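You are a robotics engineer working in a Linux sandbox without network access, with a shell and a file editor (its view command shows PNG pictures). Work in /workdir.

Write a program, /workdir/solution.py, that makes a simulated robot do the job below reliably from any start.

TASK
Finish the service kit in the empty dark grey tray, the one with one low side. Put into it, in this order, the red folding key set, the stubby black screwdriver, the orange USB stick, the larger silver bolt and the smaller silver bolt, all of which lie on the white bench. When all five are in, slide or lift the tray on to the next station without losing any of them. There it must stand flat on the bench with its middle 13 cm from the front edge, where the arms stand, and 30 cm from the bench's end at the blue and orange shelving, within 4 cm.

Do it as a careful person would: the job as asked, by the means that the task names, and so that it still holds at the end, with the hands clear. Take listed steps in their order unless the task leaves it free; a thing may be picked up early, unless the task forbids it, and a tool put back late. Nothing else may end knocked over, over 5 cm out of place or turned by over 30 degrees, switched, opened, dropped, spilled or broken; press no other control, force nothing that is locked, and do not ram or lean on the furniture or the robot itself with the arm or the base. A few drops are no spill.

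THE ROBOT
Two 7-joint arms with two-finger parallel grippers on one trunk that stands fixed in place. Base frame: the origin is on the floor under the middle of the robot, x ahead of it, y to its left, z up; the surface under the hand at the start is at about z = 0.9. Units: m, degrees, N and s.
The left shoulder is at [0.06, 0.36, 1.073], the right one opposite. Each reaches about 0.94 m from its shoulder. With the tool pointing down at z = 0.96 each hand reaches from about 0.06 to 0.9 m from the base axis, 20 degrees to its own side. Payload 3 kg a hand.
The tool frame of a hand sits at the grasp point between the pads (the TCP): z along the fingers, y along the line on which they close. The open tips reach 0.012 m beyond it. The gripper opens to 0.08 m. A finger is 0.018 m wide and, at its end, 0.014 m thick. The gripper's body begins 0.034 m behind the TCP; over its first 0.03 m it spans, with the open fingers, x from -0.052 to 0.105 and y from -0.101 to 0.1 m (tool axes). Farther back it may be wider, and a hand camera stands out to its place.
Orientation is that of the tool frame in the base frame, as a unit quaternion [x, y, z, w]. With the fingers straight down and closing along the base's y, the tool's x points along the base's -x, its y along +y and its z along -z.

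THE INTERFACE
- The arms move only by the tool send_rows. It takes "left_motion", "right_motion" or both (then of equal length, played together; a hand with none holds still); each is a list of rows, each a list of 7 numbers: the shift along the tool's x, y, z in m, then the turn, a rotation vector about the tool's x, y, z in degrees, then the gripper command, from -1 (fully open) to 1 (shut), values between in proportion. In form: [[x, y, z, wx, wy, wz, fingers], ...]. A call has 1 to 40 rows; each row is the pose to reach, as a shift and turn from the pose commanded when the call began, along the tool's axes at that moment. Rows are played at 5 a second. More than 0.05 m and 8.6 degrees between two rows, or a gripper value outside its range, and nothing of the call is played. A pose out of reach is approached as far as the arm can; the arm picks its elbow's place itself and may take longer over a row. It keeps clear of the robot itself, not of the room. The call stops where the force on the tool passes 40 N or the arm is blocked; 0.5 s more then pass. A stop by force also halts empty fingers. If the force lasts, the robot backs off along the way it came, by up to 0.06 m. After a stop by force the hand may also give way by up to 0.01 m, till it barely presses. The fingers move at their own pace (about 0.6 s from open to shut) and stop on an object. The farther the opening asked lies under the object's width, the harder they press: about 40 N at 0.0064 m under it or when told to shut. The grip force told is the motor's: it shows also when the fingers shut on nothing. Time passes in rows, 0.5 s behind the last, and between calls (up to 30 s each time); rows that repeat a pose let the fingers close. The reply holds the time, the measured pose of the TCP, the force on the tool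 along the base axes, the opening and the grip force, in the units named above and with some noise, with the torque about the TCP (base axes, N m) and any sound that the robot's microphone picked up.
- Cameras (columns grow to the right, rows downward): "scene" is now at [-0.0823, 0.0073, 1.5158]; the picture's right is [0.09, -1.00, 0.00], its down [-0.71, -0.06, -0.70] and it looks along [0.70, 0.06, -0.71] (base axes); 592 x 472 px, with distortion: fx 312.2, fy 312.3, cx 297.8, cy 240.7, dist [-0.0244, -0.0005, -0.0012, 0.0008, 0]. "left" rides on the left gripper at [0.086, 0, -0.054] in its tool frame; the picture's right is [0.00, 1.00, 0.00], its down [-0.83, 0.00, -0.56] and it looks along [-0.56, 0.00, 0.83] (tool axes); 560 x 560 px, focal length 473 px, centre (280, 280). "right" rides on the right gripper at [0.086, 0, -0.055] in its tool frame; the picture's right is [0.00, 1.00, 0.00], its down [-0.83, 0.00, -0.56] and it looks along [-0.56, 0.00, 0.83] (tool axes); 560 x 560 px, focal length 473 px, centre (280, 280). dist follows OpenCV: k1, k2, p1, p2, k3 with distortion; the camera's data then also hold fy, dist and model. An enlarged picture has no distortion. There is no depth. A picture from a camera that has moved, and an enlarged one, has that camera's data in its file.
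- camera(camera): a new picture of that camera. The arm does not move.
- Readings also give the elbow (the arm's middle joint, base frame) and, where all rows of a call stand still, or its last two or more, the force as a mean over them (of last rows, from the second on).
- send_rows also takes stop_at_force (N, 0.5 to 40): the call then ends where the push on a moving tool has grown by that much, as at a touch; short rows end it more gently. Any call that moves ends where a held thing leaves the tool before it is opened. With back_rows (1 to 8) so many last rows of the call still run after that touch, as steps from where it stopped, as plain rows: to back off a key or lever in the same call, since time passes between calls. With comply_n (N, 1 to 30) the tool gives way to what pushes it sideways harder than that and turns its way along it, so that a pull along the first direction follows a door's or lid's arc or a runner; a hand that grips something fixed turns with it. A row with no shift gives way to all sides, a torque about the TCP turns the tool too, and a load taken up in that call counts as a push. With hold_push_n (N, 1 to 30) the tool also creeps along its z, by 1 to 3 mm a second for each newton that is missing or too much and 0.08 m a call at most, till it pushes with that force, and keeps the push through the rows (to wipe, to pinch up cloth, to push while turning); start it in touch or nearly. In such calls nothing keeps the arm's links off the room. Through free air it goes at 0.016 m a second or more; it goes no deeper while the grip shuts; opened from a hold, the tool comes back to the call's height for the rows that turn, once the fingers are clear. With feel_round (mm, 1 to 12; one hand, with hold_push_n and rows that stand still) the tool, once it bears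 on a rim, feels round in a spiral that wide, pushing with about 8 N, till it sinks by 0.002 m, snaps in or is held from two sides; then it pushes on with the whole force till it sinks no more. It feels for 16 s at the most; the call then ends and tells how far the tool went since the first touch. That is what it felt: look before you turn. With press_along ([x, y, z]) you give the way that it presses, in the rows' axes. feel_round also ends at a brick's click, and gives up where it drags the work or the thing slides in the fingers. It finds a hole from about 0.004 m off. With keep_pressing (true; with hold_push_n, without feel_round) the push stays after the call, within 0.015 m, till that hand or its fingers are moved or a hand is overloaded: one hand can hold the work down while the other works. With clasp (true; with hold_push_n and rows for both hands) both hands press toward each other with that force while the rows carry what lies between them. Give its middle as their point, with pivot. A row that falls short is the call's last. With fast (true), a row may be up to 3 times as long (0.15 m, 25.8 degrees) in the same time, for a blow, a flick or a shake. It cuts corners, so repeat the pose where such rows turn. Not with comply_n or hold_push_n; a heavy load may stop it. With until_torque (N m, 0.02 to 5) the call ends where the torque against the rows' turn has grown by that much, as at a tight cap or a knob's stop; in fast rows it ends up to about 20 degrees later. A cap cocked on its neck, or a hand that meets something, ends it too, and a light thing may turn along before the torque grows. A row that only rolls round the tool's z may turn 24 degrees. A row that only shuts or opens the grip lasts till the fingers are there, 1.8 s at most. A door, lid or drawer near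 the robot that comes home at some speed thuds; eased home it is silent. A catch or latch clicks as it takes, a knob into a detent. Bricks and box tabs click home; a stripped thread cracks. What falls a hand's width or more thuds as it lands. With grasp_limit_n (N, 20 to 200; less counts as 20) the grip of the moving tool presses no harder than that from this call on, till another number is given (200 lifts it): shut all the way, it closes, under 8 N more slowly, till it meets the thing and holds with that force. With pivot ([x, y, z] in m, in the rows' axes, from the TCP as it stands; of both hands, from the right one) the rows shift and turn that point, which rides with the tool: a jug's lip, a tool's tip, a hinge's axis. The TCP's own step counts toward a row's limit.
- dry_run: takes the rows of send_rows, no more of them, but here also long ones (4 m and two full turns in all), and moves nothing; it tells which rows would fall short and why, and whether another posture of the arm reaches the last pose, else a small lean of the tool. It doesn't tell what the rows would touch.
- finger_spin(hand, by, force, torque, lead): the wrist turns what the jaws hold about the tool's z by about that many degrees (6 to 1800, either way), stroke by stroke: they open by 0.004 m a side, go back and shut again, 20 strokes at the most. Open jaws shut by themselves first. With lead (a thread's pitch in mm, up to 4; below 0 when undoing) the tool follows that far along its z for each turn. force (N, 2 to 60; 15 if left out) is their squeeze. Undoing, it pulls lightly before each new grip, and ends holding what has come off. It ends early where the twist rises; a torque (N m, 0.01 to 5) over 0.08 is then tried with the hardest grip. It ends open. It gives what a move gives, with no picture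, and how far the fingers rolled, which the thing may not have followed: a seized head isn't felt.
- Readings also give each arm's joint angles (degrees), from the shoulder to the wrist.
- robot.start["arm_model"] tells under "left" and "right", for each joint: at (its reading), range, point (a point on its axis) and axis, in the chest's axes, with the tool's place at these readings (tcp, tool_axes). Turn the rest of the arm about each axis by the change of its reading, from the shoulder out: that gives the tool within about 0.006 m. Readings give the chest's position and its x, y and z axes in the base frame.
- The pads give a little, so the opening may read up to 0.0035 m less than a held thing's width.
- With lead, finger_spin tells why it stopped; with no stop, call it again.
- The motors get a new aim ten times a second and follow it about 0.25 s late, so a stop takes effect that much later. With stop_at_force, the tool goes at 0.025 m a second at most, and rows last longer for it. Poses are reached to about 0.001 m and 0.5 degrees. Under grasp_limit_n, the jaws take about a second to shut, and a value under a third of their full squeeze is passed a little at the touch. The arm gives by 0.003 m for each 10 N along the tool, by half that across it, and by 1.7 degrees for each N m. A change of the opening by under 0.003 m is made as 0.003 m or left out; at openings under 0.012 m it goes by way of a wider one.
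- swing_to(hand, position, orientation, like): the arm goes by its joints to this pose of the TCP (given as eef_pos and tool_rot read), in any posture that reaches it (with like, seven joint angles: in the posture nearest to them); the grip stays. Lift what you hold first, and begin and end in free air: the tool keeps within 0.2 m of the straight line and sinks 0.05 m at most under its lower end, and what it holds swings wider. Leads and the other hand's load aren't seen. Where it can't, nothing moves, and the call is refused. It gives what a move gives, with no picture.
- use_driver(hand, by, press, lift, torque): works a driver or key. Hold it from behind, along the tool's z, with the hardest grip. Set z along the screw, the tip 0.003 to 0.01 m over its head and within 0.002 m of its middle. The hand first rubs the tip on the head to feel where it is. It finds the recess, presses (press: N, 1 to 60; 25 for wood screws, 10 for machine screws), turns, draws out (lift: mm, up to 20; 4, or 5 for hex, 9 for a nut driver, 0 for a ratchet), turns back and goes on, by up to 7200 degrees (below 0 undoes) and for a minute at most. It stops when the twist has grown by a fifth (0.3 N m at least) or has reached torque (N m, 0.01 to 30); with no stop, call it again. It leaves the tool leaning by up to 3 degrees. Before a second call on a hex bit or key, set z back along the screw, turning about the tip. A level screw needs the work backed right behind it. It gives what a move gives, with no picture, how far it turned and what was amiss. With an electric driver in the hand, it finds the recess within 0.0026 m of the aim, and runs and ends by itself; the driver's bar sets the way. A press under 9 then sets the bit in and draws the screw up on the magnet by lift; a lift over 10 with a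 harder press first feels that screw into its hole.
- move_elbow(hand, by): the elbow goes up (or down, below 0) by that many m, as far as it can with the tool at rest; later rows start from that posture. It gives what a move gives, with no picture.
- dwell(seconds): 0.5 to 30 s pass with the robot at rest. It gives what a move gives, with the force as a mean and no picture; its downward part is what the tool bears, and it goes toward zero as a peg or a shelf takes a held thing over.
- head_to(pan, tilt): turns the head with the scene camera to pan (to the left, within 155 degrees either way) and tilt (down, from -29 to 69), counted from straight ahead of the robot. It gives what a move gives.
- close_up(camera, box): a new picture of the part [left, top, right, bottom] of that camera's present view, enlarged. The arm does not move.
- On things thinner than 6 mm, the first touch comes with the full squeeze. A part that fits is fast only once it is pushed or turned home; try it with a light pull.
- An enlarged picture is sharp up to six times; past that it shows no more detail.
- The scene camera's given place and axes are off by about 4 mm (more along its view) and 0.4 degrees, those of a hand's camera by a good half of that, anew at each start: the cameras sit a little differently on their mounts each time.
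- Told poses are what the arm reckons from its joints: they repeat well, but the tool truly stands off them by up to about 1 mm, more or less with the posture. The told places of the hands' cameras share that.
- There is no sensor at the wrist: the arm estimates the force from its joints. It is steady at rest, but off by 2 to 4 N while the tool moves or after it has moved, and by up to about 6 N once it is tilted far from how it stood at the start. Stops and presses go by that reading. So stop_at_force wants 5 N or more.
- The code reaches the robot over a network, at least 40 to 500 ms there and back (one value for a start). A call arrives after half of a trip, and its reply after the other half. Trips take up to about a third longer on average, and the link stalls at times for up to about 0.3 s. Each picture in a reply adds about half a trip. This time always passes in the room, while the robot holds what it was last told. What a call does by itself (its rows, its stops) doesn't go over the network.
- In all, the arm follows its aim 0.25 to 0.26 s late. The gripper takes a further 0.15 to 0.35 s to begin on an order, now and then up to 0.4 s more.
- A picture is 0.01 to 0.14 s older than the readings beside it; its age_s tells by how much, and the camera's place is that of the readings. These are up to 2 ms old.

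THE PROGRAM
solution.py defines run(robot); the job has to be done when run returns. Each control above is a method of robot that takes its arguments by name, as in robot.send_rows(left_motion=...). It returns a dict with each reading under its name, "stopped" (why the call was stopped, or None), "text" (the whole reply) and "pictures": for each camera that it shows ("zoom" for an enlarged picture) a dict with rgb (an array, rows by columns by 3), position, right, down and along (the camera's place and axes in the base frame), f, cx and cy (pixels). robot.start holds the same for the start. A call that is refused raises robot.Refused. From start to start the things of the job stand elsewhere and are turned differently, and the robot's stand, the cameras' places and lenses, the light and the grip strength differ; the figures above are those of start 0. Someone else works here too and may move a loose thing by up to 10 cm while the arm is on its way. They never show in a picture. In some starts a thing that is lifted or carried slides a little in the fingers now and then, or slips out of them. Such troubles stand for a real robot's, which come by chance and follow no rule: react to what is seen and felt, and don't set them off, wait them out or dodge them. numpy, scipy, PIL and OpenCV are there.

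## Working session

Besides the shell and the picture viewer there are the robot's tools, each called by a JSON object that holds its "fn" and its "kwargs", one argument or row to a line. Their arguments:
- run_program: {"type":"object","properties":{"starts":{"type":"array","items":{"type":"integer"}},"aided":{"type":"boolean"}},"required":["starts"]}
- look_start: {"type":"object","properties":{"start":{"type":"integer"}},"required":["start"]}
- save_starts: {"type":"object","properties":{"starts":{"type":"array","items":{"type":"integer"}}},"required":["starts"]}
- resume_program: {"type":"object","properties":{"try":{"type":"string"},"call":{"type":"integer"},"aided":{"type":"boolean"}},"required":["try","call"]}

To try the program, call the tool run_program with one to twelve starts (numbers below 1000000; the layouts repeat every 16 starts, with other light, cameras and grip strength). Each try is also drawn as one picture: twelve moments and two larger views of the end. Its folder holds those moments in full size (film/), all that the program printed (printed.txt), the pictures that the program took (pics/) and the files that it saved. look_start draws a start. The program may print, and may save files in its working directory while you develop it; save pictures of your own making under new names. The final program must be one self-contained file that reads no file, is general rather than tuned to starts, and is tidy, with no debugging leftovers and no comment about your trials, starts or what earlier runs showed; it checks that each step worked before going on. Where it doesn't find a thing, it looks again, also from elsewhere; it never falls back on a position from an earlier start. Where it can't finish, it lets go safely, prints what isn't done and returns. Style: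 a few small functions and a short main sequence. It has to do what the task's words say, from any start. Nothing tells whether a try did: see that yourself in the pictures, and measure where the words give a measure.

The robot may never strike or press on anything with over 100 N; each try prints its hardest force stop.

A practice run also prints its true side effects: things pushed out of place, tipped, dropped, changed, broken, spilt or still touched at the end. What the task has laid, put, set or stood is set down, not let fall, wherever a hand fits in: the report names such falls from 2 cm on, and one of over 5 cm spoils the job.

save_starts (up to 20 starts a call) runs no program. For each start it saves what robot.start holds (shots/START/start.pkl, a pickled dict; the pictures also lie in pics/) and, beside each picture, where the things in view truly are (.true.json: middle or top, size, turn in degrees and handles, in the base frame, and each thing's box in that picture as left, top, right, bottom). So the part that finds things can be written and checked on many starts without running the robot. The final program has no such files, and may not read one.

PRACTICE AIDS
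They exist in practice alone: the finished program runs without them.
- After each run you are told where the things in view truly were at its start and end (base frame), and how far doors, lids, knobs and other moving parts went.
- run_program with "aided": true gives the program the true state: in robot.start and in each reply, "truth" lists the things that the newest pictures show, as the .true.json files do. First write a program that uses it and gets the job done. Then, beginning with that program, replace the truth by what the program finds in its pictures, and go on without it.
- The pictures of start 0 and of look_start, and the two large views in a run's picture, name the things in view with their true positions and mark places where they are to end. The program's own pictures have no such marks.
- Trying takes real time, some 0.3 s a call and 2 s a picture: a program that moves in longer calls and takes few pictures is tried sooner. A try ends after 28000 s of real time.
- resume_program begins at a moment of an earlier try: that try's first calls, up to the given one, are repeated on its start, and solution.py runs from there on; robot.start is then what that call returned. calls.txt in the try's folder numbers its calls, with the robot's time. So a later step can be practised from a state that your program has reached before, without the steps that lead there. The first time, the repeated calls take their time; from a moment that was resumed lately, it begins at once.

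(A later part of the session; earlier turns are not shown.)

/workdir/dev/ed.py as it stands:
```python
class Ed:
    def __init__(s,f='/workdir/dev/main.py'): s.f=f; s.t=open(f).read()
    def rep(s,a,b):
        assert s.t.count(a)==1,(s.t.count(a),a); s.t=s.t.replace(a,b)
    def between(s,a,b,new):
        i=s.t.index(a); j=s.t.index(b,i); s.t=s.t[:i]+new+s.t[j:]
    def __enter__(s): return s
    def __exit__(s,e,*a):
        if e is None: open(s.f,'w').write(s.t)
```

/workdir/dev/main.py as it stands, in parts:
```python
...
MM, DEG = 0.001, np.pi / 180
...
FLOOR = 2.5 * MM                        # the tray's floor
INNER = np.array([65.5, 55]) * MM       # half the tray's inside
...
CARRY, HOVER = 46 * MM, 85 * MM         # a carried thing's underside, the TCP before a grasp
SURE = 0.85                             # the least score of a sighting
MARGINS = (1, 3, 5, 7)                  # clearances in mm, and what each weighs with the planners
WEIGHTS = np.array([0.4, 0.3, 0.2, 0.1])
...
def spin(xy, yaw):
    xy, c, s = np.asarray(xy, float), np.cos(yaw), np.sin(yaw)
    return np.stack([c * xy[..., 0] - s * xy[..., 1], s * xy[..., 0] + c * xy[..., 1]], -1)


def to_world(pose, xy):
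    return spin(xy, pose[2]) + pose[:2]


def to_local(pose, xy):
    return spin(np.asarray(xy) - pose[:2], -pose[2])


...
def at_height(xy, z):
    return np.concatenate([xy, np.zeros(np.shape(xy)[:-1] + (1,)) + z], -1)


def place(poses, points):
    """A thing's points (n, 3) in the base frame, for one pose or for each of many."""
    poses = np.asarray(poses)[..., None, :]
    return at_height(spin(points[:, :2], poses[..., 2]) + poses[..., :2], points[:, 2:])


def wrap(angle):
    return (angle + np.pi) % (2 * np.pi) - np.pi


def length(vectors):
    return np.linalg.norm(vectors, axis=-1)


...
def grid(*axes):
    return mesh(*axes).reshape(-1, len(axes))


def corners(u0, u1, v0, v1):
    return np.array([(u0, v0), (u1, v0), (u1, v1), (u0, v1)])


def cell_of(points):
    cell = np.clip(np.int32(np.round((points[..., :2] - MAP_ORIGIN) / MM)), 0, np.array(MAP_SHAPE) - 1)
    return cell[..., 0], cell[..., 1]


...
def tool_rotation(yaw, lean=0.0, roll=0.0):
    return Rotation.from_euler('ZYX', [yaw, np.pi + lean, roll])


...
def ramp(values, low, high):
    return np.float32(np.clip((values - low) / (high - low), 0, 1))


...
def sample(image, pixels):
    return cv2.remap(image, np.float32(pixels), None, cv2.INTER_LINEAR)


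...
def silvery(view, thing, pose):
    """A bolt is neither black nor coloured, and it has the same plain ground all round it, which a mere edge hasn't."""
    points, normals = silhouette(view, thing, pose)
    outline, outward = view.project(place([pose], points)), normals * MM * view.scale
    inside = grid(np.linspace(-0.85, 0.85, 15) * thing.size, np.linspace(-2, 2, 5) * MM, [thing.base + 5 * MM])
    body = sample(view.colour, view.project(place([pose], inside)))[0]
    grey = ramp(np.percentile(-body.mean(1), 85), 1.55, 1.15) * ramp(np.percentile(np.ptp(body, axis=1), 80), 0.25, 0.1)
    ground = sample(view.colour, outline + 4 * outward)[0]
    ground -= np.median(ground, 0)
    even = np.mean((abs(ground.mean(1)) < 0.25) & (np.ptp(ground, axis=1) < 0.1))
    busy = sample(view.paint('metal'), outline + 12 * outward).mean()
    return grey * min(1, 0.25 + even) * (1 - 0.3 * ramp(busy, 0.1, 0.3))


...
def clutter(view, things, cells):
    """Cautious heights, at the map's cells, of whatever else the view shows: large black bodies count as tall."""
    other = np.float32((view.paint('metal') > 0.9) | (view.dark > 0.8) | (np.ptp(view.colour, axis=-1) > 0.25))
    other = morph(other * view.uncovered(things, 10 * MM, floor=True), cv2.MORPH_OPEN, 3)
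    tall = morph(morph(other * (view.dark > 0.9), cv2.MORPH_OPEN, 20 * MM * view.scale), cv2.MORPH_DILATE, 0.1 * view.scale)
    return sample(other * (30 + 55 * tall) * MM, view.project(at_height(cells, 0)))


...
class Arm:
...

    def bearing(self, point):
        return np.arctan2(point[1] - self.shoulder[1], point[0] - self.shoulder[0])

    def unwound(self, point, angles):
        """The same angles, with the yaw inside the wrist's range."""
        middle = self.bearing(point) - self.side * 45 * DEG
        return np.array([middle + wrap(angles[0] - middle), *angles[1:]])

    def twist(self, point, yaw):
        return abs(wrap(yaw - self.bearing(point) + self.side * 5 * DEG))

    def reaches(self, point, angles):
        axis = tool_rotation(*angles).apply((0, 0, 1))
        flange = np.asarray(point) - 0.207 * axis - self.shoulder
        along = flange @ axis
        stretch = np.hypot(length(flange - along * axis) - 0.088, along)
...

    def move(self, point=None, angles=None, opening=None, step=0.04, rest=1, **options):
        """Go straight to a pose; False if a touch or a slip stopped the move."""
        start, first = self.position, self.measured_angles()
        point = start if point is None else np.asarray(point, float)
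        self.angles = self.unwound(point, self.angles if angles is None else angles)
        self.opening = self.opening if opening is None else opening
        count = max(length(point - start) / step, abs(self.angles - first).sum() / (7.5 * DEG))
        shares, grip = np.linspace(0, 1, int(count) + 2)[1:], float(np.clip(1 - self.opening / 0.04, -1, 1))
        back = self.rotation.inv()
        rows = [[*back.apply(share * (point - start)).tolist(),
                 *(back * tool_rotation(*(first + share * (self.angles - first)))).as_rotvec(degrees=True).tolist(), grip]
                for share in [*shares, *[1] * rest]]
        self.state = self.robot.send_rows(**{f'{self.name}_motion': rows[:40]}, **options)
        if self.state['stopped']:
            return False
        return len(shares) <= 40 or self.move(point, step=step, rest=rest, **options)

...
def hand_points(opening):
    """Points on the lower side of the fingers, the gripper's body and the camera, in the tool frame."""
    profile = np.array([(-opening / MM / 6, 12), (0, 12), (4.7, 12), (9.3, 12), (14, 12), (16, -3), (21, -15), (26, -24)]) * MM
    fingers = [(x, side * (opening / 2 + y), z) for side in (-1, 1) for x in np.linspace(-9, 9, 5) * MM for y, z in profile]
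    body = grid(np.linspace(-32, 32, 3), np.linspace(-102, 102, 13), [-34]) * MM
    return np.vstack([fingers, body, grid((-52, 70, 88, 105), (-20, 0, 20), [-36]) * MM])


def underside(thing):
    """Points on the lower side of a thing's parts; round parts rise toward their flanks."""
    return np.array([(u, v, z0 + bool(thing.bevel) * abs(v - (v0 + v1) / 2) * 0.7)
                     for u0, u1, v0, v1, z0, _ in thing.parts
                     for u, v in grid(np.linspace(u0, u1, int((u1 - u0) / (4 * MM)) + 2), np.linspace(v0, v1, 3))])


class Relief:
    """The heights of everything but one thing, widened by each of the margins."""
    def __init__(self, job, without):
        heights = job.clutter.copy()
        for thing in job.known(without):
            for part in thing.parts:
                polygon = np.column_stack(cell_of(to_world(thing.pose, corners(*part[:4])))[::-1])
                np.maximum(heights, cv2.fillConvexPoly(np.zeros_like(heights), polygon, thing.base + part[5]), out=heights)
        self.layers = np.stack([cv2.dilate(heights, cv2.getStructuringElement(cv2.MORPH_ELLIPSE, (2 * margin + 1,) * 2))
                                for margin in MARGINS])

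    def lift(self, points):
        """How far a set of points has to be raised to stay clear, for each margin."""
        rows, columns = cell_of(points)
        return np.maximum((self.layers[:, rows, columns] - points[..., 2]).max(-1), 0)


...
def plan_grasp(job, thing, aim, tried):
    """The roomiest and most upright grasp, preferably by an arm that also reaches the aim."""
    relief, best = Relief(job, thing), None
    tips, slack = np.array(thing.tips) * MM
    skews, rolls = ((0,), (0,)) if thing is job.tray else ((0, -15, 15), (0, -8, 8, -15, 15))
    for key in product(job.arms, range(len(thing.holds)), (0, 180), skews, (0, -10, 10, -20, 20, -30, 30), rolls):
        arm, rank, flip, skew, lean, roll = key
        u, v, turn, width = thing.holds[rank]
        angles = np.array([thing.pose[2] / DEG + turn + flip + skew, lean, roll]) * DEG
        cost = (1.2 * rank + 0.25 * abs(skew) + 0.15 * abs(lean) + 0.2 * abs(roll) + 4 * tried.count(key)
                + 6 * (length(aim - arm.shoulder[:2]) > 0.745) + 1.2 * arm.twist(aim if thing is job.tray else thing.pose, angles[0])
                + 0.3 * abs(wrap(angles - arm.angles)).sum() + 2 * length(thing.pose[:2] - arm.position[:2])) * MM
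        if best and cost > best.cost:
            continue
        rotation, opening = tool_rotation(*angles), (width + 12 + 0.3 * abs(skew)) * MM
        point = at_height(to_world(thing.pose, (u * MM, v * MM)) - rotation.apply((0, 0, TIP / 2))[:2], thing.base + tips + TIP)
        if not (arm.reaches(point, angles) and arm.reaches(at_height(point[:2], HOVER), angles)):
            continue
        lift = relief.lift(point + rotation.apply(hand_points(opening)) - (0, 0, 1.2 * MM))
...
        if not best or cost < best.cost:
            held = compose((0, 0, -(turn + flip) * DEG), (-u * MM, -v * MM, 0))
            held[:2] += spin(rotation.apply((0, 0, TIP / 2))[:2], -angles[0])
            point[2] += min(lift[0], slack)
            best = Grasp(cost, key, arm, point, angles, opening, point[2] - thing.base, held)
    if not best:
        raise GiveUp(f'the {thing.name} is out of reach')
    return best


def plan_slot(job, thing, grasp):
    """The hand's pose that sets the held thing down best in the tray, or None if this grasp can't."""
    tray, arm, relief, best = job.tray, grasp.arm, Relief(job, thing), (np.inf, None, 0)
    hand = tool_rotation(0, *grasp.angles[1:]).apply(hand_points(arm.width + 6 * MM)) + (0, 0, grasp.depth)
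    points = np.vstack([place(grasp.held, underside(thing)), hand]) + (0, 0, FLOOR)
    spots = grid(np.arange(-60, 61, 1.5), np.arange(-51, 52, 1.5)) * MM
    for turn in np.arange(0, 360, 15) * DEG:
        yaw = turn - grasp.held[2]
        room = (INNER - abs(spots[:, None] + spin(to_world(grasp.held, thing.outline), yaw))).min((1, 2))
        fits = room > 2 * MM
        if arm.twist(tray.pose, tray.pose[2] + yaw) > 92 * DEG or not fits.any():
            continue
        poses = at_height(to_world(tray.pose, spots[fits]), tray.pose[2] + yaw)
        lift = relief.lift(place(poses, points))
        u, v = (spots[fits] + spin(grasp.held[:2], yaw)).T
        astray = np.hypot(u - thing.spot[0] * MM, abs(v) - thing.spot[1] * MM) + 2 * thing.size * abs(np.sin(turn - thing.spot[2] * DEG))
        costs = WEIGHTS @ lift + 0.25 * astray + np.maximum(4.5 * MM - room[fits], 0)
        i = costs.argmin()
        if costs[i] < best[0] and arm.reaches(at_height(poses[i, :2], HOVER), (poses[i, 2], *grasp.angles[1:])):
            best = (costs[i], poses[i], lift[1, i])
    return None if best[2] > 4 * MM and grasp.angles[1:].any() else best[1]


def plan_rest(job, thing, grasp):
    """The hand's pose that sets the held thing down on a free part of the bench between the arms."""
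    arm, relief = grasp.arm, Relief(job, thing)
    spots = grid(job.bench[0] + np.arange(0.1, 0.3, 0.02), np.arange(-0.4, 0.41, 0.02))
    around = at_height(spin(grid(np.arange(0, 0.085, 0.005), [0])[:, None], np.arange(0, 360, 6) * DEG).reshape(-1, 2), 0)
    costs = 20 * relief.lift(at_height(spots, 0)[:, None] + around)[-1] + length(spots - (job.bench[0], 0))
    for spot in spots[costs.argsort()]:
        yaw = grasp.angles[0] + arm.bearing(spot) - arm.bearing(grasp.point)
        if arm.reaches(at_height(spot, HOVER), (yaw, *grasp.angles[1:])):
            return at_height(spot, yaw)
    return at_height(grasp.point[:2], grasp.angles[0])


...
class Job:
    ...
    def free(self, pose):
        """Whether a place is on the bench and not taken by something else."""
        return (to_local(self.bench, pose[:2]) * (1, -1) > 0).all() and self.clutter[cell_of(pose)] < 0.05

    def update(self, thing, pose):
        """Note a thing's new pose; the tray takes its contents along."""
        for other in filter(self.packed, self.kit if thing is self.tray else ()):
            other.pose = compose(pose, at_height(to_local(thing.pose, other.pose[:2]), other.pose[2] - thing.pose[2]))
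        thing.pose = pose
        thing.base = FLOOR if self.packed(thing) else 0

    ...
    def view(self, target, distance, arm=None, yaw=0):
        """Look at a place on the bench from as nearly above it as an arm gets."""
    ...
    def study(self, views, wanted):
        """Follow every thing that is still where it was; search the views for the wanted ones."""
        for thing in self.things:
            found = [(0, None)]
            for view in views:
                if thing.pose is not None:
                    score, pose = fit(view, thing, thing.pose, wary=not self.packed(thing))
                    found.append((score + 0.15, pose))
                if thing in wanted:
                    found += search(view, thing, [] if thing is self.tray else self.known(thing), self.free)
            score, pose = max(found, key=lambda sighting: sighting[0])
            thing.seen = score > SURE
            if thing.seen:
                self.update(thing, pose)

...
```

View /tmp/m.png

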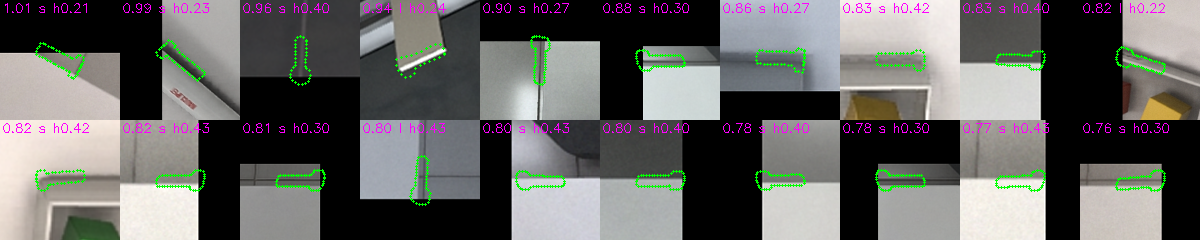

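```bash
cd /workdir; cat > /tmp/e1.py <<'EOF'
import sys; sys.path.insert(0,'/workdir/dev')
from ed import Ed
with Ed() as e:
    e.rep("    return grey * min(1, 0.25 + even) * (1 - 0.3 * ramp(busy, 0.1, 0.3))\n",
          "    return grey * min(1, 0.25 + even) * (1 - 0.3 * ramp(busy, 0.1, 0.3)) * sample(view.clear, outline + 6 * outward).min()\n")
    e.rep('''        """Whether a place is on the bench and not taken by something else."""
        return (to_local(self.bench, pose[:2]) * (1, -1) > 0).all() and self.clutter[cell_of(pose)] < 0.05
''','''        """Whether a place is on the bench, within reach and not taken by something else."""
        near = any(length(pose[:2] - arm.shoulder[:2]) < 0.88 for arm in self.arms)
        return near and (to_local(self.bench, pose[:2]) * (1, -1) > 0).all() and not self.clutter[cell_of(pose)]
''')
    e.rep("            thing.seen = score > SURE\n", "            thing.seen = score > (0.75 if thing.paint == 'metal' else 0.85)\n")
    e.rep("SURE = 0.85                             # the least score of a sighting\n", "")
    e.between("            for part in thing.parts:\n                polygon", "        self.layers =", '''            steps = ((1, 0.76), (0.85, 0.9), (0.6, 1)) if thing.bevel else ((1, 1),)        # a round top, as widths and heights
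            for (u0, u1, v0, v1, _, top), (wide, high) in product(thing.parts, steps):
                polygon = np.column_stack(cell_of(to_world(thing.pose, corners(u0, u1, v0 * wide, v1 * wide)))[::-1])
                np.maximum(heights, cv2.fillConvexPoly(np.zeros_like(heights), polygon, thing.base + top * high), out=heights)
''')
    e.between("    def bearing(self, point):", "    def move(", '''    def bearing(self, point):
        return np.arctan2(point[1] - self.shoulder[1], point[0] - self.shoulder[0])

    def unwound(self, point, angles):
        """The same angles, with the yaw inside the wrist's range."""
        middle = self.bearing(point) - self.side * 45 * DEG
        return np.array([middle + wrap(angles[0] - middle), *angles[1:]])

    def twist(self, point, yaw):
        return abs(wrap(yaw - self.bearing(point) + self.side * 5 * DEG))

    def reaches(self, point, angles):
        axis = tool_rotation(*angles).apply((0, 0, 1))
        flange = np.asarray(point) - 0.207 * axis - self.shoulder
        along = flange @ axis
        stretch = np.hypot(length(flange - along * axis) - 0.088, along)
        return 0.25 < stretch < 0.708 and -190 * DEG < self.side * (self.unwound(point, angles)[0] - self.bearing(point)) < 100 * DEG

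''')
    e.rep("+ 6 * (length(aim - arm.shoulder[:2]) > 0.745) + 1.2", "+ 6 * bool(lean or roll or length(aim - arm.shoulder[:2]) > SPAN - 0.04)\n                + 1.2")
    e.rep("if thing is job.tray else thing.pose, angles[0])\n                + 0.3 * abs(wrap(angles - arm.angles)).sum() + 2",
          "if thing is job.tray else thing.pose, angles[0])\n                + 0.3 * abs(wrap(angles - arm.angles)).sum() + 2")
    e.rep("MARGINS = (", "SPAN = 0.78                             # an upright hand's reach from the shoulder\nMARGINS = (")
    e.between("def plan_slot(", "def plan_rest(", '''def plan_slot(job, thing, grasp):
    """The upright hand's pose that sets the held thing down best in the tray, or None if it can't."""
    tray, arm, relief, best = job.tray, grasp.arm, Relief(job, thing), (np.inf, None)
    if grasp.angles[1:].any() or length(tray.pose[:2] - arm.shoulder[:2]) > SPAN:
        return None
    hand = tool_rotation(0).apply(hand_points(arm.width + 6 * MM)) + (0, 0, grasp.depth)
    points = np.vstack([place(grasp.held, underside(thing)), hand]) + (0, 0, FLOOR)
    spots = grid(np.arange(-60, 61, 1.5), np.arange(-51, 52, 1.5)) * MM
    spots = spots[length(to_world(tray.pose, spots) - arm.shoulder[:2]) < SPAN]
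    for turn in np.arange(0, 360, 15) * DEG:
        yaw = turn - grasp.held[2]
        room = (INNER - abs(spots[:, None] + spin(to_world(grasp.held, thing.outline), yaw))).min((1, 2))
        fits = room > 2 * MM
        if arm.twist(tray.pose, tray.pose[2] + yaw) > 92 * DEG or not fits.any():
            continue
        poses = at_height(to_world(tray.pose, spots[fits]), tray.pose[2] + yaw)
        u, v = (spots[fits] + spin(grasp.held[:2], yaw)).T
        astray = np.hypot(u - thing.spot[0] * MM, abs(v) - thing.spot[1] * MM) + 2 * thing.size * abs(np.sin(turn - thing.spot[2] * DEG))
        costs = WEIGHTS @ relief.lift(place(poses, points)) + 0.25 * astray + np.maximum(4.5 * MM - room[fits], 0)
        if costs.min() < best[0]:
            best = (costs.min(), poses[costs.argmin()])
    return best[1]


''')
EOF
python3 /tmp/e1.py; sed -n '/^def plan_grasp/,/^def plan_slot/p' dev/main.py
```

```text
def plan_grasp(job, thing, aim, tried):
    """The roomiest and most upright grasp, preferably by an arm that also reaches the aim."""
    relief, best = Relief(job, thing), None
    tips, slack = np.array(thing.tips) * MM
    skews, rolls = ((0,), (0,)) if thing is job.tray else ((0, -15, 15), (0, -8, 8, -15, 15))
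    for key in product(job.arms, range(len(thing.holds)), (0, 180), skews, (0, -10, 10, -20, 20, -30, 30), rolls):
        arm, rank, flip, skew, lean, roll = key
        u, v, turn, width = thing.holds[rank]
        angles = np.array([thing.pose[2] / DEG + turn + flip + skew, lean, roll]) * DEG
        cost = (1.2 * rank + 0.25 * abs(skew) + 0.15 * abs(lean) + 0.2 * abs(roll) + 4 * tried.count(key)
                + 6 * bool(lean or roll or length(aim - arm.shoulder[:2]) > SPAN - 0.04)
                + 1.2 * arm.twist(aim if thing is job.tray else thing.pose, angles[0])
                + 0.3 * abs(wrap(angles - arm.angles)).sum() + 2 * length(thing.pose[:2] - arm.position[:2])) * MM
        if best and cost > best.cost:
            continue
        rotation, opening = tool_rotation(*angles), (width + 12 + 0.3 * abs(skew)) * MM
        point = at_height(to_world(thing.pose, (u * MM, v * MM)) - rotation.apply((0, 0, TIP / 2))[:2], thing.base + tips + TIP)
        if not (arm.reaches(point, angles) and arm.reaches(at_height(point[:2], HOVER), angles)):
            continue
        lift = relief.lift(point + rotation.apply(hand_points(opening)) - (0, 0, 1.2 * MM))
        cost += WEIGHTS @ lift + 5 * max(lift[0] - slack, 0)
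        if not best or cost < best.cost:
            held = compose((0, 0, -(turn + flip) * DEG), (-u * MM, -v * MM, 0))
            held[:2] += spin(rotation.apply((0, 0, TIP / 2))[:2], -angles[0])
            point[2] += min(lift[0], slack)
            best = Grasp(cost, key, arm, point, angles, opening, point[2] - thing.base, held)
    if not best:
        raise GiveUp(f'the {thing.name} is out of reach')
    return best


def plan_slot(job, thing, grasp):
```

```bash
cd /workdir; cat > /tmp/e1.py <<'EOF'
import sys; sys.path.insert(0,'/workdir/dev')
from ed import Ed
with Ed() as e:
    e.rep("or length(aim - arm.shoulder[:2]) > SPAN - 0.04)", "or not job.serves(arm, aim))")
    e.rep("or length(tray.pose[:2] - arm.shoulder[:2]) > SPAN:", "or not job.serves(arm, tray.pose[:2]):")
    e.rep("    def update(self, thing, pose):", '''    def serves(self, arm, place):
        """Whether an arm reaches all round a place, or at least better than the other arm."""
        distances = {each: length(place - each.shoulder[:2]) for each in self.arms}
        return distances[arm] <= max(SPAN - 0.04, min(distances.values()))

    def update(self, thing, pose):''')
EOF
python3 /tmp/e1.py; sed -i 's/def serves(self, arm, place)/def serves(self, arm, point)/; s/{each: length(place - each/{each: length(point - each/' dev/main.py; cat dev/main.py dev/overlay.py > solution.py; python3 -c "import solution"
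```

```text
(no output)
```

{"fn": "run_program", "kwargs": {
  "starts": [211,212,225,226,229,232,235,236,237,238],
  "aided": true
}}

```text
start 211: the program ran to its end; ended at 311 s after 147 calls; force stops 0; side effects: none; picture: runs/010_start211/film.png
truly, at the start (base frame, m): folding key set middle [0.57, -0.347, 0.908], turned -9.0 degrees; catch tray middle [0.507, -0.016, 0.916], turned -141.0 degrees; stubby screwdriver middle [0.539, -0.286, 0.916], turned 178.0 degrees; usb stick middle [0.726, 0.115, 0.904], turned -70.0 degrees; large bolt middle [0.479, -0.204, 0.907], turned -169.0 degrees; bench front strip top [0.505, -0.22, 0.9], turned -90.0 degrees; thick folding key middle [0.579, -0.342, 0.912], turned to -0.0 degrees (shut 0.0, open 180.0); middle folding key middle [0.578, -0.349, 0.912], turned to -0.0 degrees (shut 0.0, open 180.0); thin folding key middle [0.577, -0.355, 0.912], turned to -0.0 degrees (shut 0.0, open 180.0); motor plug middle [0.863, -0.352, 0.96], turned -92.0 degrees; fibreboard offcut middle [0.703, 0.213, 0.903], turned -125.0 degrees; green cube middle [0.75, -0.072, 0.915], turned -100.0 degrees; hex key middle [0.77, 0.38, 0.902], turned -110.0 degrees; marker pen middle [0.7, 0.49, 0.909], turned -78.0 degrees; green cube middle [0.808, -0.072, 0.915], turned -85.0 degrees; red cube middle [0.75, -0.025, 0.915], turned -89.0 degrees
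truly, at the end (base frame, m): folding key set middle [0.541, 0.358, 0.91], turned 129.0 degrees; catch tray middle [0.501, 0.329, 0.916], turned -141.0 degrees; stubby screwdriver middle [0.469, 0.302, 0.919], turned -50.0 degrees; usb stick middle [0.51, 0.32, 0.907], turned 145.0 degrees; large bolt middle [0.488, 0.353, 0.909], turned -50.0 degrees; small bolt middle [0.526, 0.308, 0.911], turned 128.0 degrees; bench front strip top [0.505, -0.22, 0.9], turned -90.0 degrees; thick folding key middle [0.531, 0.36, 0.915], turned to -0.0 degrees (shut 0.0, open 180.0); middle folding key middle [0.537, 0.365, 0.915], turned to -0.0 degrees (shut 0.0, open 180.0); thin folding key middle [0.542, 0.369, 0.915], turned to -0.0 degrees (shut 0.0, open 180.0); fibreboard offcut middle [0.703, 0.213, 0.903], turned -125.0 degrees; marker pen middle [0.7, 0.49, 0.909], turned -78.0 degrees; fibreboard offcut middle [0.823, 0.161, 0.903], turned -70.0 degrees; yellow cube middle [0.75, 0.022, 0.915], turned -102.0 degrees; red cube middle [0.75, -0.025, 0.915], turned -89.0 degrees; blue cube middle [0.808, 0.022, 0.915], turned -87.0 degrees
truly, parts that move: thick folding key turns from 0 (shut) to 180 (open) degrees: -0 at the start, -0 to -0 on the way, -0 at the end; middle folding key turns from 0 (shut) to 180 (open) degrees: -0 at the start, -0 to -0 on the way, -0 at the end; thin folding key turns from 0 (shut) to 180 (open) degrees: -0 at the start, -0 to -0 on the way, -0 at the end; top pedestal drawer slides from 0 (shut) to 455 (open) mm: 0 at the start, 0 to 0 on the way, 0 at the end

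start 212: the program ran to its end; ended at 346 s after 157 calls; force stops 0; side effects: none; picture: runs/010_start212/film.png
truly, at the start (base frame, m): folding key set middle [0.552, -0.219, 0.908], turned 70.0 degrees; catch tray middle [0.597, 0.197, 0.916], turned 74.0 degrees; stubby screwdriver middle [0.575, -0.368, 0.916], turned -35.0 degrees; usb stick middle [0.826, 0.115, 0.904], turned -70.0 degrees; large bolt middle [0.702, -0.118, 0.907], turned -105.0 degrees; small bolt middle [0.644, 0.358, 0.905], turned 83.0 degrees; bench front strip top [0.605, -0.22, 0.9], turned -90.0 degrees; thin folding key middle [0.562, -0.214, 0.912], turned to -0.0 degrees (shut 0.0, open 180.0); middle folding key middle [0.556, -0.212, 0.912], turned to -0.0 degrees (shut 0.0, open 180.0); thick folding key middle [0.549, -0.209, 0.912], turned to -0.0 degrees (shut 0.0, open 180.0); fibreboard offcut middle [0.803, 0.213, 0.903], turned -125.0 degrees; green cube middle [0.85, -0.072, 0.915], turned -100.0 degrees
truly, at the end (base frame, m): folding key set middle [0.59, 0.284, 0.91], turned 164.0 degrees; catch tray middle [0.601, 0.331, 0.916], turned 74.0 degrees; stubby screwdriver middle [0.611, 0.373, 0.919], turned -15.0 degrees; usb stick middle [0.611, 0.328, 0.907], turned -31.0 degrees; large bolt middle [0.634, 0.312, 0.909], turned -8.0 degrees; small bolt middle [0.568, 0.335, 0.907], turned 164.0 degrees; bench front strip top [0.605, -0.22, 0.9], turned -90.0 degrees; thin folding key middle [0.584, 0.294, 0.915], turned to -0.0 degrees (shut 0.0, open 180.0); middle folding key middle [0.583, 0.288, 0.915], turned to -0.0 degrees (shut 0.0, open 180.0); thick folding key middle [0.58, 0.281, 0.915], turned to -0.0 degrees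 (shut 0.0, open 180.0); fibreboard offcut middle [0.803, 0.213, 0.903], turned -125.0 degrees; hex key middle [0.87, 0.38, 0.902], turned -110.0 degrees; marker pen middle [0.8, 0.49, 0.909], turned -78.0 degrees; fibreboard offcut middle [0.923, 0.161, 0.903], turned -70.0 degrees; yellow cube middle [0.85, 0.022, 0.915], turned -102.0 degrees; blue cube middle [0.908, 0.022, 0.915], turned -87.0 degrees
truly, parts that move: thin folding key turns from 0 (shut) to 180 (open) degrees: -0 at the start, -0 to -0 on the way, -0 at the end; middle folding key turns from 0 (shut) to 180 (open) degrees: -0 at the start, -0 to -0 on the way, -0 at the end; thick folding key turns from 0 (shut) to 180 (open) degrees: -0 at the start, -0 to -0 on the way, -0 at the end; top pedestal drawer slides from 0 (shut) to 455 (open) mm: 0 at the start, 0 to 0 on the way, 0 at the end

start 225: the simulator could not run this start; take another

start 226: the program did not end by itself; ended at 125 s after 52 calls; force stops 0; side effects: none; picture: runs/010_start226/film.png
truly, at the start (base frame, m): folding key set middle [0.658, -0.28, 0.908], turned 104.0 degrees; catch tray middle [0.557, 0.124, 0.916], turned 98.0 degrees; stubby screwdriver middle [0.564, -0.288, 0.916], turned 98.0 degrees; usb stick middle [0.826, 0.115, 0.904], turned -70.0 degrees; large bolt middle [0.581, -0.085, 0.907], turned -31.0 degrees; small bolt middle [0.661, 0.057, 0.905], turned 160.0 degrees; bench front strip top [0.605, -0.22, 0.9], turned -90.0 degrees; middle folding key middle [0.657, -0.271, 0.912], turned to -0.0 degrees (shut 0.0, open 180.0); thin folding key middle [0.663, -0.27, 0.912], turned to -0.0 degrees (shut 0.0, open 180.0); thick folding key middle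 [0.65, -0.273, 0.912], turned to -0.0 degrees (shut 0.0, open 180.0); fibreboard offcut middle [0.803, 0.213, 0.903], turned -125.0 degrees; green cube middle [0.85, -0.072, 0.915], turned -100.0 degrees; red cube middle [0.85, -0.025, 0.915], turned -89.0 degrees; green cube middle [0.908, -0.072, 0.915], turned -85.0 degrees; motor plug middle [0.963, -0.352, 0.96], turned -92.0 degrees; yellow cube middle [0.85, 0.022, 0.915], turned -102.0 degrees
truly, at the end (base frame, m): folding key set middle [0.565, 0.074, 0.91], turned -173.0 degrees; catch tray middle [0.557, 0.124, 0.916], turned 98.0 degrees; stubby screwdriver middle [0.551, 0.166, 0.919], turned 9.0 degrees; usb stick middle [0.826, 0.115, 0.904], turned -70.0 degrees; large bolt middle [0.581, -0.085, 0.907], turned -31.0 degrees; small bolt middle [0.661, 0.057, 0.905], turned 160.0 degrees; bench front strip top [0.605, -0.22, 0.9], turned -90.0 degrees; thin folding key middle [0.556, 0.081, 0.915], turned to -0.0 degrees (shut 0.0, open 180.0); middle folding key middle [0.556, 0.075, 0.915], turned to -0.0 degrees (shut 0.0, open 180.0); thick folding key middle [0.557, 0.067, 0.915], turned to -0.0 degrees (shut 0.0, open 180.0); fibreboard offcut middle [0.803, 0.213, 0.903], turned -125.0 degrees; yellow cube middle [0.85, 0.022, 0.915], turned -102.0 degrees; red cube middle [0.85, -0.025, 0.915], turned -89.0 degrees; green cube middle [0.85, -0.072, 0.915], turned -100.0 degrees; blue cube middle [0.908, 0.022, 0.915], turned -87.0 degrees; yellow cube middle [0.908, -0.025, 0.915], turned -98.0 degrees
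truly, parts that move: middle folding key turns from 0 (shut) to 180 (open) degrees: -0 at the start, -0 to -0 on the way, -0 at the end; thin folding key turns from 0 (shut) to 180 (open) degrees: -0 at the start, -0 to -0 on the way, -0 at the end; thick folding key turns from 0 (shut) to 180 (open) degrees: -0 at the start, -0 to -0 on the way, -0 at the end
   25 look 14 13.2s tray (558 125 97) e2/-1; key set (659 -282 103) e3/-1; screwdriver (568 -309 98) e3/-0; USB stick (822 114 21) e2/1; larger bolt (582 -86 -32) e2/-1; smaller bolt (662 58 159) e1/-1
   25 bench (471 632 -0) (470 630 0)
   43 look 16 0.8s tray (558 124 97) e1/-1
   52 look 19 0.5s key set (658 -280 103) e1/-1
   52   grasp key set right (0, 180, 0, 0, 0) cost 2.1 depth 15.0 yaw -77 0.1s
   61   width 27.8 z 14.3 slot (-19 -3 90) 0.3s
   71   release 26 z 17.1 width 27.8
   78 look 31 1.0s tray (557 123 97) e1/-1; key set (563 104 -173) e1/-1 IN
   92 look 38 1.0s tray (557 122 97) e2/-1; key set (565 74 -174) e1/-1 IN
   98 look 40 0.2s screwdriver (567 -307 96) e0/-2
   98   grasp screwdriver right (0, 0, 0, 0, 0) cost 2.0 depth 22.0 yaw 96 0.1s
  108   width 34.9 z 21.9 slot (44 20 -90) 0.3s
  119   release 47 z 24.1 width 34.9

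start 229: the program ran to its end; ended at 250 s after 106 calls; force stops 0; side effects: none; picture: runs/010_start229/film.png
truly, at the start (base frame, m): folding key set middle [0.48, -0.34, 0.908], turned -125.0 degrees; catch tray middle [0.58, -0.077, 0.916], turned 88.0 degrees; stubby screwdriver middle [0.659, -0.335, 0.916], turned -156.0 degrees; usb stick middle [0.776, 0.065, 0.904], turned -70.0 degrees; large bolt middle [0.493, -0.181, 0.907], turned -31.0 degrees; small bolt middle [0.625, 0.065, 0.905], turned -163.0 degrees; bench front strip top [0.555, -0.27, 0.9], turned -90.0 degrees; middle folding key middle [0.474, -0.346, 0.912], turned to -0.0 degrees (shut 0.0, open 180.0); thick folding key middle [0.48, -0.351, 0.912], turned to -0.0 degrees (shut 0.0, open 180.0); thin folding key middle [0.469, -0.343, 0.912], turned to -0.0 degrees (shut 0.0, open 180.0); fibreboard offcut middle [0.753, 0.163, 0.903], turned -125.0 degrees; hex key middle [0.82, 0.33, 0.902], turned -110.0 degrees; green cube middle [0.8, -0.122, 0.915], turned -100.0 degrees; yellow cube middle [0.8, -0.028, 0.915], turned -102.0 degrees; fibreboard offcut middle [0.873, 0.111, 0.903], turned -70.0 degrees; red cube middle [0.8, -0.075, 0.915], turned -89.0 degrees
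truly, at the end (base frame, m): folding key set middle [0.551, 0.233, 0.91], turned 179.0 degrees; catch tray middle [0.549, 0.282, 0.916], turned 88.0 degrees; stubby screwdriver middle [0.55, 0.323, 0.919], turned -166.0 degrees; usb stick middle [0.534, 0.277, 0.907], turned 179.0 degrees; large bolt middle [0.577, 0.271, 0.909], turned -48.0 degrees; small bolt middle [0.513, 0.277, 0.911], turned -178.0 degrees; bench front strip top [0.555, -0.27, 0.9], turned -90.0 degrees; thin folding key middle [0.543, 0.241, 0.915], turned to -0.0 degrees (shut 0.0, open 180.0); middle folding key middle [0.542, 0.235, 0.915], turned to -0.0 degrees (shut 0.0, open 180.0); thick folding key middle [0.542, 0.227, 0.915], turned to -0.0 degrees (shut 0.0, open 180.0); fibreboard offcut middle [0.753, 0.163, 0.903], turned -125.0 degrees; hex key middle [0.82, 0.33, 0.902], turned -110.0 degrees; marker pen middle [0.75, 0.44, 0.909], turned -78.0 degrees; fibreboard offcut middle [0.873, 0.111, 0.903], turned -70.0 degrees; yellow cube middle [0.8, -0.028, 0.915], turned -102.0 degrees; blue cube middle [0.858, -0.028, 0.915], turned -87.0 degrees
truly, parts that move: middle folding key turns from 0 (shut) to 180 (open) degrees: -0 at the start, -0 to -0 on the way, -0 at the end; thick folding key turns from 0 (shut) to 180 (open) degrees: -0 at the start, -0 to -0 on the way, -0 at the end; thin folding key turns from 0 (shut) to 180 (open) degrees: -0 at the start, -0 to -0 on the way, -0 at the end

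start 232: the program ran to its end; ended at 290 s after 124 calls; force stops 0; side effects: none; picture: runs/010_start232/film.png
truly, at the start (base frame, m): folding key set middle [0.617, -0.353, 0.908], turned -21.0 degrees; catch tray middle [0.651, -0.019, 0.916], turned 146.0 degrees; stubby screwdriver middle [0.649, -0.454, 0.916], turned 132.0 degrees; usb stick middle [0.776, 0.115, 0.904], turned -70.0 degrees; large bolt middle [0.654, -0.251, 0.907], turned 123.0 degrees; bench front strip top [0.555, -0.22, 0.9], turned -90.0 degrees; thin folding key middle [0.623, -0.363, 0.912], turned to -0.0 degrees (shut 0.0, open 180.0); middle folding key middle [0.625, -0.357, 0.912], turned to -0.0 degrees (shut 0.0, open 180.0); thick folding key middle [0.627, -0.35, 0.912], turned to -0.0 degrees (shut 0.0, open 180.0); fibreboard offcut middle [0.753, 0.213, 0.903], turned -125.0 degrees; yellow cube middle [0.8, 0.022, 0.915], turned -102.0 degrees; fibreboard offcut middle [0.873, 0.161, 0.903], turned -70.0 degrees; red cube middle [0.8, -0.025, 0.915], turned -89.0 degrees; blue cube middle [0.858, 0.022, 0.915], turned -87.0 degrees; yellow cube middle [0.858, -0.025, 0.915], turned -98.0 degrees; green cube middle [0.8, -0.072, 0.915], turned -100.0 degrees
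truly, at the end (base frame, m): folding key set middle [0.59, 0.297, 0.91], turned 57.0 degrees; catch tray middle [0.551, 0.328, 0.916], turned 146.0 degrees; stubby screwdriver middle [0.514, 0.35, 0.919], turned 56.0 degrees; usb stick middle [0.556, 0.329, 0.907], turned -126.0 degrees; large bolt middle [0.538, 0.299, 0.909], turned -124.0 degrees; small bolt middle [0.573, 0.352, 0.907], turned -121.0 degrees; bench front strip top [0.555, -0.22, 0.9], turned -90.0 degrees; middle folding key middle [0.596, 0.303, 0.915], turned to -0.0 degrees (shut 0.0, open 180.0); thick folding key middle [0.589, 0.307, 0.915], turned to -0.0 degrees (shut 0.0, open 180.0); thin folding key middle [0.601, 0.3, 0.915], turned to -0.0 degrees (shut 0.0, open 180.0); fibreboard offcut middle [0.753, 0.213, 0.903], turned -125.0 degrees; hex key middle [0.82, 0.38, 0.902], turned -110.0 degrees; marker pen middle [0.75, 0.49, 0.909], turned -78.0 degrees; fibreboard offcut middle [0.873, 0.161, 0.903], turned -70.0 degrees; yellow cube middle [0.8, 0.022, 0.915], turned -102.0 degrees; blue cube middle [0.858, 0.022, 0.915], turned -87.0 degrees
truly, parts that move: thin folding key turns from 0 (shut) to 180 (open) degrees: -0 at the start, -0 to -0 on the way, -0 at the end; middle folding key turns from 0 (shut) to 180 (open) degrees: -0 at the start, -0 to -0 on the way, -0 at the end; thick folding key turns from 0 (shut) to 180 (open) degrees: -0 at the start, -0 to -0 on the way, -0 at the end

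start 235: the simulator could not run this start; take another

start 236: the program ran to its end; ended at 287 s after 109 calls; force stops 0; side effects: none; picture: runs/010_start236/film.png
truly, at the start (base frame, m): folding key set middle [0.639, -0.206, 0.908], turned 4.0 degrees; catch tray middle [0.506, 0.078, 0.916], turned 4.0 degrees; stubby screwdriver middle [0.51, -0.323, 0.916], turned 11.0 degrees; usb stick middle [0.776, 0.115, 0.904], turned -70.0 degrees; large bolt middle [0.472, -0.161, 0.907], turned -55.0 degrees; small bolt middle [0.458, 0.18, 0.905], turned 58.0 degrees; bench front strip top [0.555, -0.22, 0.9], turned -90.0 degrees; thin folding key middle [0.648, -0.213, 0.912], turned to -0.0 degrees (shut 0.0, open 180.0); middle folding key middle [0.648, -0.207, 0.912], turned to -0.0 degrees (shut 0.0, open 180.0); thick folding key middle [0.647, -0.199, 0.912], turned to -0.0 degrees (shut 0.0, open 180.0); fibreboard offcut middle [0.753, 0.213, 0.903], turned -125.0 degrees; green cube middle [0.8, -0.072, 0.915], turned -100.0 degrees; red cube middle [0.8, -0.025, 0.915], turned -89.0 degrees; yellow cube middle [0.8, 0.022, 0.915], turned -102.0 degrees; hex key middle [0.82, 0.38, 0.902], turned -110.0 degrees; motor plug middle [0.913, -0.352, 0.96], turned -92.0 degrees
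truly, at the end (base frame, m): folding key set middle [0.503, 0.323, 0.91], turned 94.0 degrees; catch tray middle [0.552, 0.329, 0.916], turned 4.0 degrees; stubby screwdriver middle [0.595, 0.331, 0.919], turned 95.0 degrees; usb stick middle [0.548, 0.333, 0.907], turned -87.0 degrees; large bolt middle [0.55, 0.298, 0.909], turned -88.0 degrees; small bolt middle [0.545, 0.364, 0.907], turned 93.0 degrees; bench front strip top [0.555, -0.22, 0.9], turned -90.0 degrees; thin folding key middle [0.51, 0.332, 0.915], turned to -0.0 degrees (shut 0.0, open 180.0); middle folding key middle [0.504, 0.332, 0.915], turned to -0.0 degrees (shut 0.0, open 180.0); thick folding key middle [0.497, 0.331, 0.915], turned to -0.0 degrees (shut 0.0, open 180.0); fibreboard offcut middle [0.753, 0.213, 0.903], turned -125.0 degrees; hex key middle [0.82, 0.38, 0.902], turned -110.0 degrees; marker pen middle [0.75, 0.49, 0.909], turned -78.0 degrees; fibreboard offcut middle [0.873, 0.161, 0.903], turned -70.0 degrees; yellow cube middle [0.8, 0.022, 0.915], turned -102.0 degrees; blue cube middle [0.858, 0.022, 0.915], turned -87.0 degrees
truly, parts that move: thin folding key turns from 0 (shut) to 180 (open) degrees: -0 at the start, -0 to -0 on the way, -0 at the end; middle folding key turns from 0 (shut) to 180 (open) degrees: -0 at the start, -0 to -0 on the way, -0 at the end; thick folding key turns from 0 (shut) to 180 (open) degrees: -0 at the start, -0 to -0 on the way, -0 at the end

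start 237: the program ran to its end; ended at 270 s after 119 calls; force stops 0; side effects: none; picture: runs/010_start237/film.png
truly, at the start (base frame, m): folding key set middle [0.519, -0.12, 0.908], turned 44.0 degrees; catch tray middle [0.501, 0.076, 0.916], turned 38.0 degrees; stubby screwdriver middle [0.471, -0.238, 0.916], turned -104.0 degrees; usb stick middle [0.776, 0.115, 0.904], turned -70.0 degrees; large bolt middle [0.67, -0.07, 0.907], turned -87.0 degrees; small bolt middle [0.569, 0.4, 0.905], turned 124.0 degrees; bench front strip top [0.555, -0.22, 0.9], turned -90.0 degrees; thin folding key middle [0.53, -0.119, 0.912], turned to -0.0 degrees (shut 0.0, open 180.0); middle folding key middle [0.526, -0.115, 0.912], turned to -0.0 degrees (shut 0.0, open 180.0); thick folding key middle [0.521, -0.11, 0.912], turned to -0.0 degrees (shut 0.0, open 180.0); marker pen middle [0.75, 0.49, 0.909], turned -78.0 degrees; fibreboard offcut middle [0.753, 0.213, 0.903], turned -125.0 degrees; hex key middle [0.82, 0.38, 0.902], turned -110.0 degrees; green cube middle [0.8, -0.072, 0.915], turned -100.0 degrees; red cube middle [0.8, -0.025, 0.915], turned -89.0 degrees; fibreboard offcut middle [0.873, 0.161, 0.903], turned -70.0 degrees
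truly, at the end (base frame, m): folding key set middle [0.517, 0.297, 0.91], turned 128.0 degrees; catch tray middle [0.554, 0.331, 0.916], turned 38.0 degrees; stubby screwdriver middle [0.587, 0.358, 0.919], turned -53.0 degrees; usb stick middle [0.56, 0.321, 0.907], turned -68.0 degrees; large bolt middle [0.537, 0.343, 0.909], turned -53.0 degrees; small bolt middle [0.566, 0.306, 0.912], turned 132.0 degrees; bench front strip top [0.555, -0.22, 0.9], turned -90.0 degrees; thin folding key middle [0.518, 0.308, 0.915], turned to -0.0 degrees (shut 0.0, open 180.0); middle folding key middle [0.513, 0.305, 0.915], turned to -0.0 degrees (shut 0.0, open 180.0); thick folding key middle [0.507, 0.3, 0.915], turned to -0.0 degrees (shut 0.0, open 180.0); fibreboard offcut middle [0.753, 0.213, 0.903], turned -125.0 degrees; hex key middle [0.82, 0.38, 0.902], turned -110.0 degrees; marker pen middle [0.75, 0.49, 0.909], turned -78.0 degrees; fibreboard offcut middle [0.873, 0.161, 0.903], turned -70.0 degrees; yellow cube middle [0.8, 0.022, 0.915], turned -102.0 degrees; red cube middle [0.8, -0.025, 0.915], turned -89.0 degrees
truly, parts that move: thin folding key turns from 0 (shut) to 180 (open) degrees: -0 at the start, -0 to -0 on the way, -0 at the end; middle folding key turns from 0 (shut) to 180 (open) degrees: -0 at the start, -0 to -0 on the way, -0 at the end; thick folding key turns from 0 (shut) to 180 (open) degrees: -0 at the start, -0 to -0 on the way, -0 at the end; top pedestal drawer slides from 0 (shut) to 455 (open) mm: 0 at the start, 0 to 0 on the way, 0 at the end

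start 238: the program ran to its end; ended at 342 s after 133 calls; force stops 0; side effects: none; picture: runs/010_start238/film.png
truly, at the start (base frame, m): folding key set middle [0.707, 0.092, 0.908], turned 67.0 degrees; catch tray middle [0.576, 0.169, 0.916], turned 87.0 degrees; stubby screwdriver middle [0.649, -0.052, 0.916], turned -146.0 degrees; usb stick middle [0.826, 0.115, 0.904], turned -70.0 degrees; large bolt middle [0.685, -0.333, 0.907], turned -6.0 degrees; bench front strip top [0.605, -0.22, 0.9], turned -90.0 degrees; thick folding key middle [0.704, 0.102, 0.912], turned to -0.0 degrees (shut 0.0, open 180.0); middle folding key middle [0.711, 0.099, 0.912], turned to -0.0 degrees (shut 0.0, open 180.0); thin folding key middle [0.717, 0.097, 0.912], turned to -0.0 degrees (shut 0.0, open 180.0); fibreboard offcut middle [0.803, 0.213, 0.903], turned -125.0 degrees; green cube middle [0.85, -0.072, 0.915], turned -100.0 degrees; marker pen middle [0.8, 0.49, 0.909], turned -78.0 degrees; hex key middle [0.87, 0.38, 0.902], turned -110.0 degrees; motor plug middle [0.963, -0.352, 0.96], turned -92.0 degrees; red cube middle [0.85, -0.025, 0.915], turned -89.0 degrees; green cube middle [0.908, -0.072, 0.915], turned -85.0 degrees
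truly, at the end (base frame, m): folding key set middle [0.594, 0.283, 0.91], turned -3.0 degrees; catch tray middle [0.6, 0.333, 0.916], turned 87.0 degrees; stubby screwdriver middle [0.602, 0.365, 0.919], turned 178.0 degrees; usb stick middle [0.58, 0.33, 0.907], turned -3.0 degrees; large bolt middle [0.565, 0.327, 0.915], turned -4.0 degrees; small bolt middle [0.622, 0.326, 0.907], turned 55.0 degrees; bench front strip top [0.605, -0.22, 0.9], turned -90.0 degrees; thick folding key middle [0.603, 0.288, 0.915], turned to -0.0 degrees (shut 0.0, open 180.0); middle folding key middle [0.603, 0.281, 0.915], turned to -0.0 degrees (shut 0.0, open 180.0); thin folding key middle [0.602, 0.275, 0.915], turned to -0.0 degrees (shut 0.0, open 180.0); fibreboard offcut middle [0.803, 0.213, 0.903], turned -125.0 degrees; hex key middle [0.87, 0.38, 0.902], turned -110.0 degrees; marker pen middle [0.8, 0.49, 0.909], turned -78.0 degrees; fibreboard offcut middle [0.923, 0.161, 0.903], turned -70.0 degrees; yellow cube middle [0.85, 0.022, 0.915], turned -102.0 degrees; blue cube middle [0.908, 0.022, 0.915], turned -87.0 degrees
truly, parts that move: thick folding key turns from 0 (shut) to 180 (open) degrees: -0 at the start, -0 to -0 on the way, -0 at the end; middle folding key turns from 0 (shut) to 180 (open) degrees: -0 at the start, -0 to -0 on the way, -0 at the end; thin folding key turns from 0 (shut) to 180 (open) degrees: -0 at the start, -0 to -0 on the way, -0 at the end
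```

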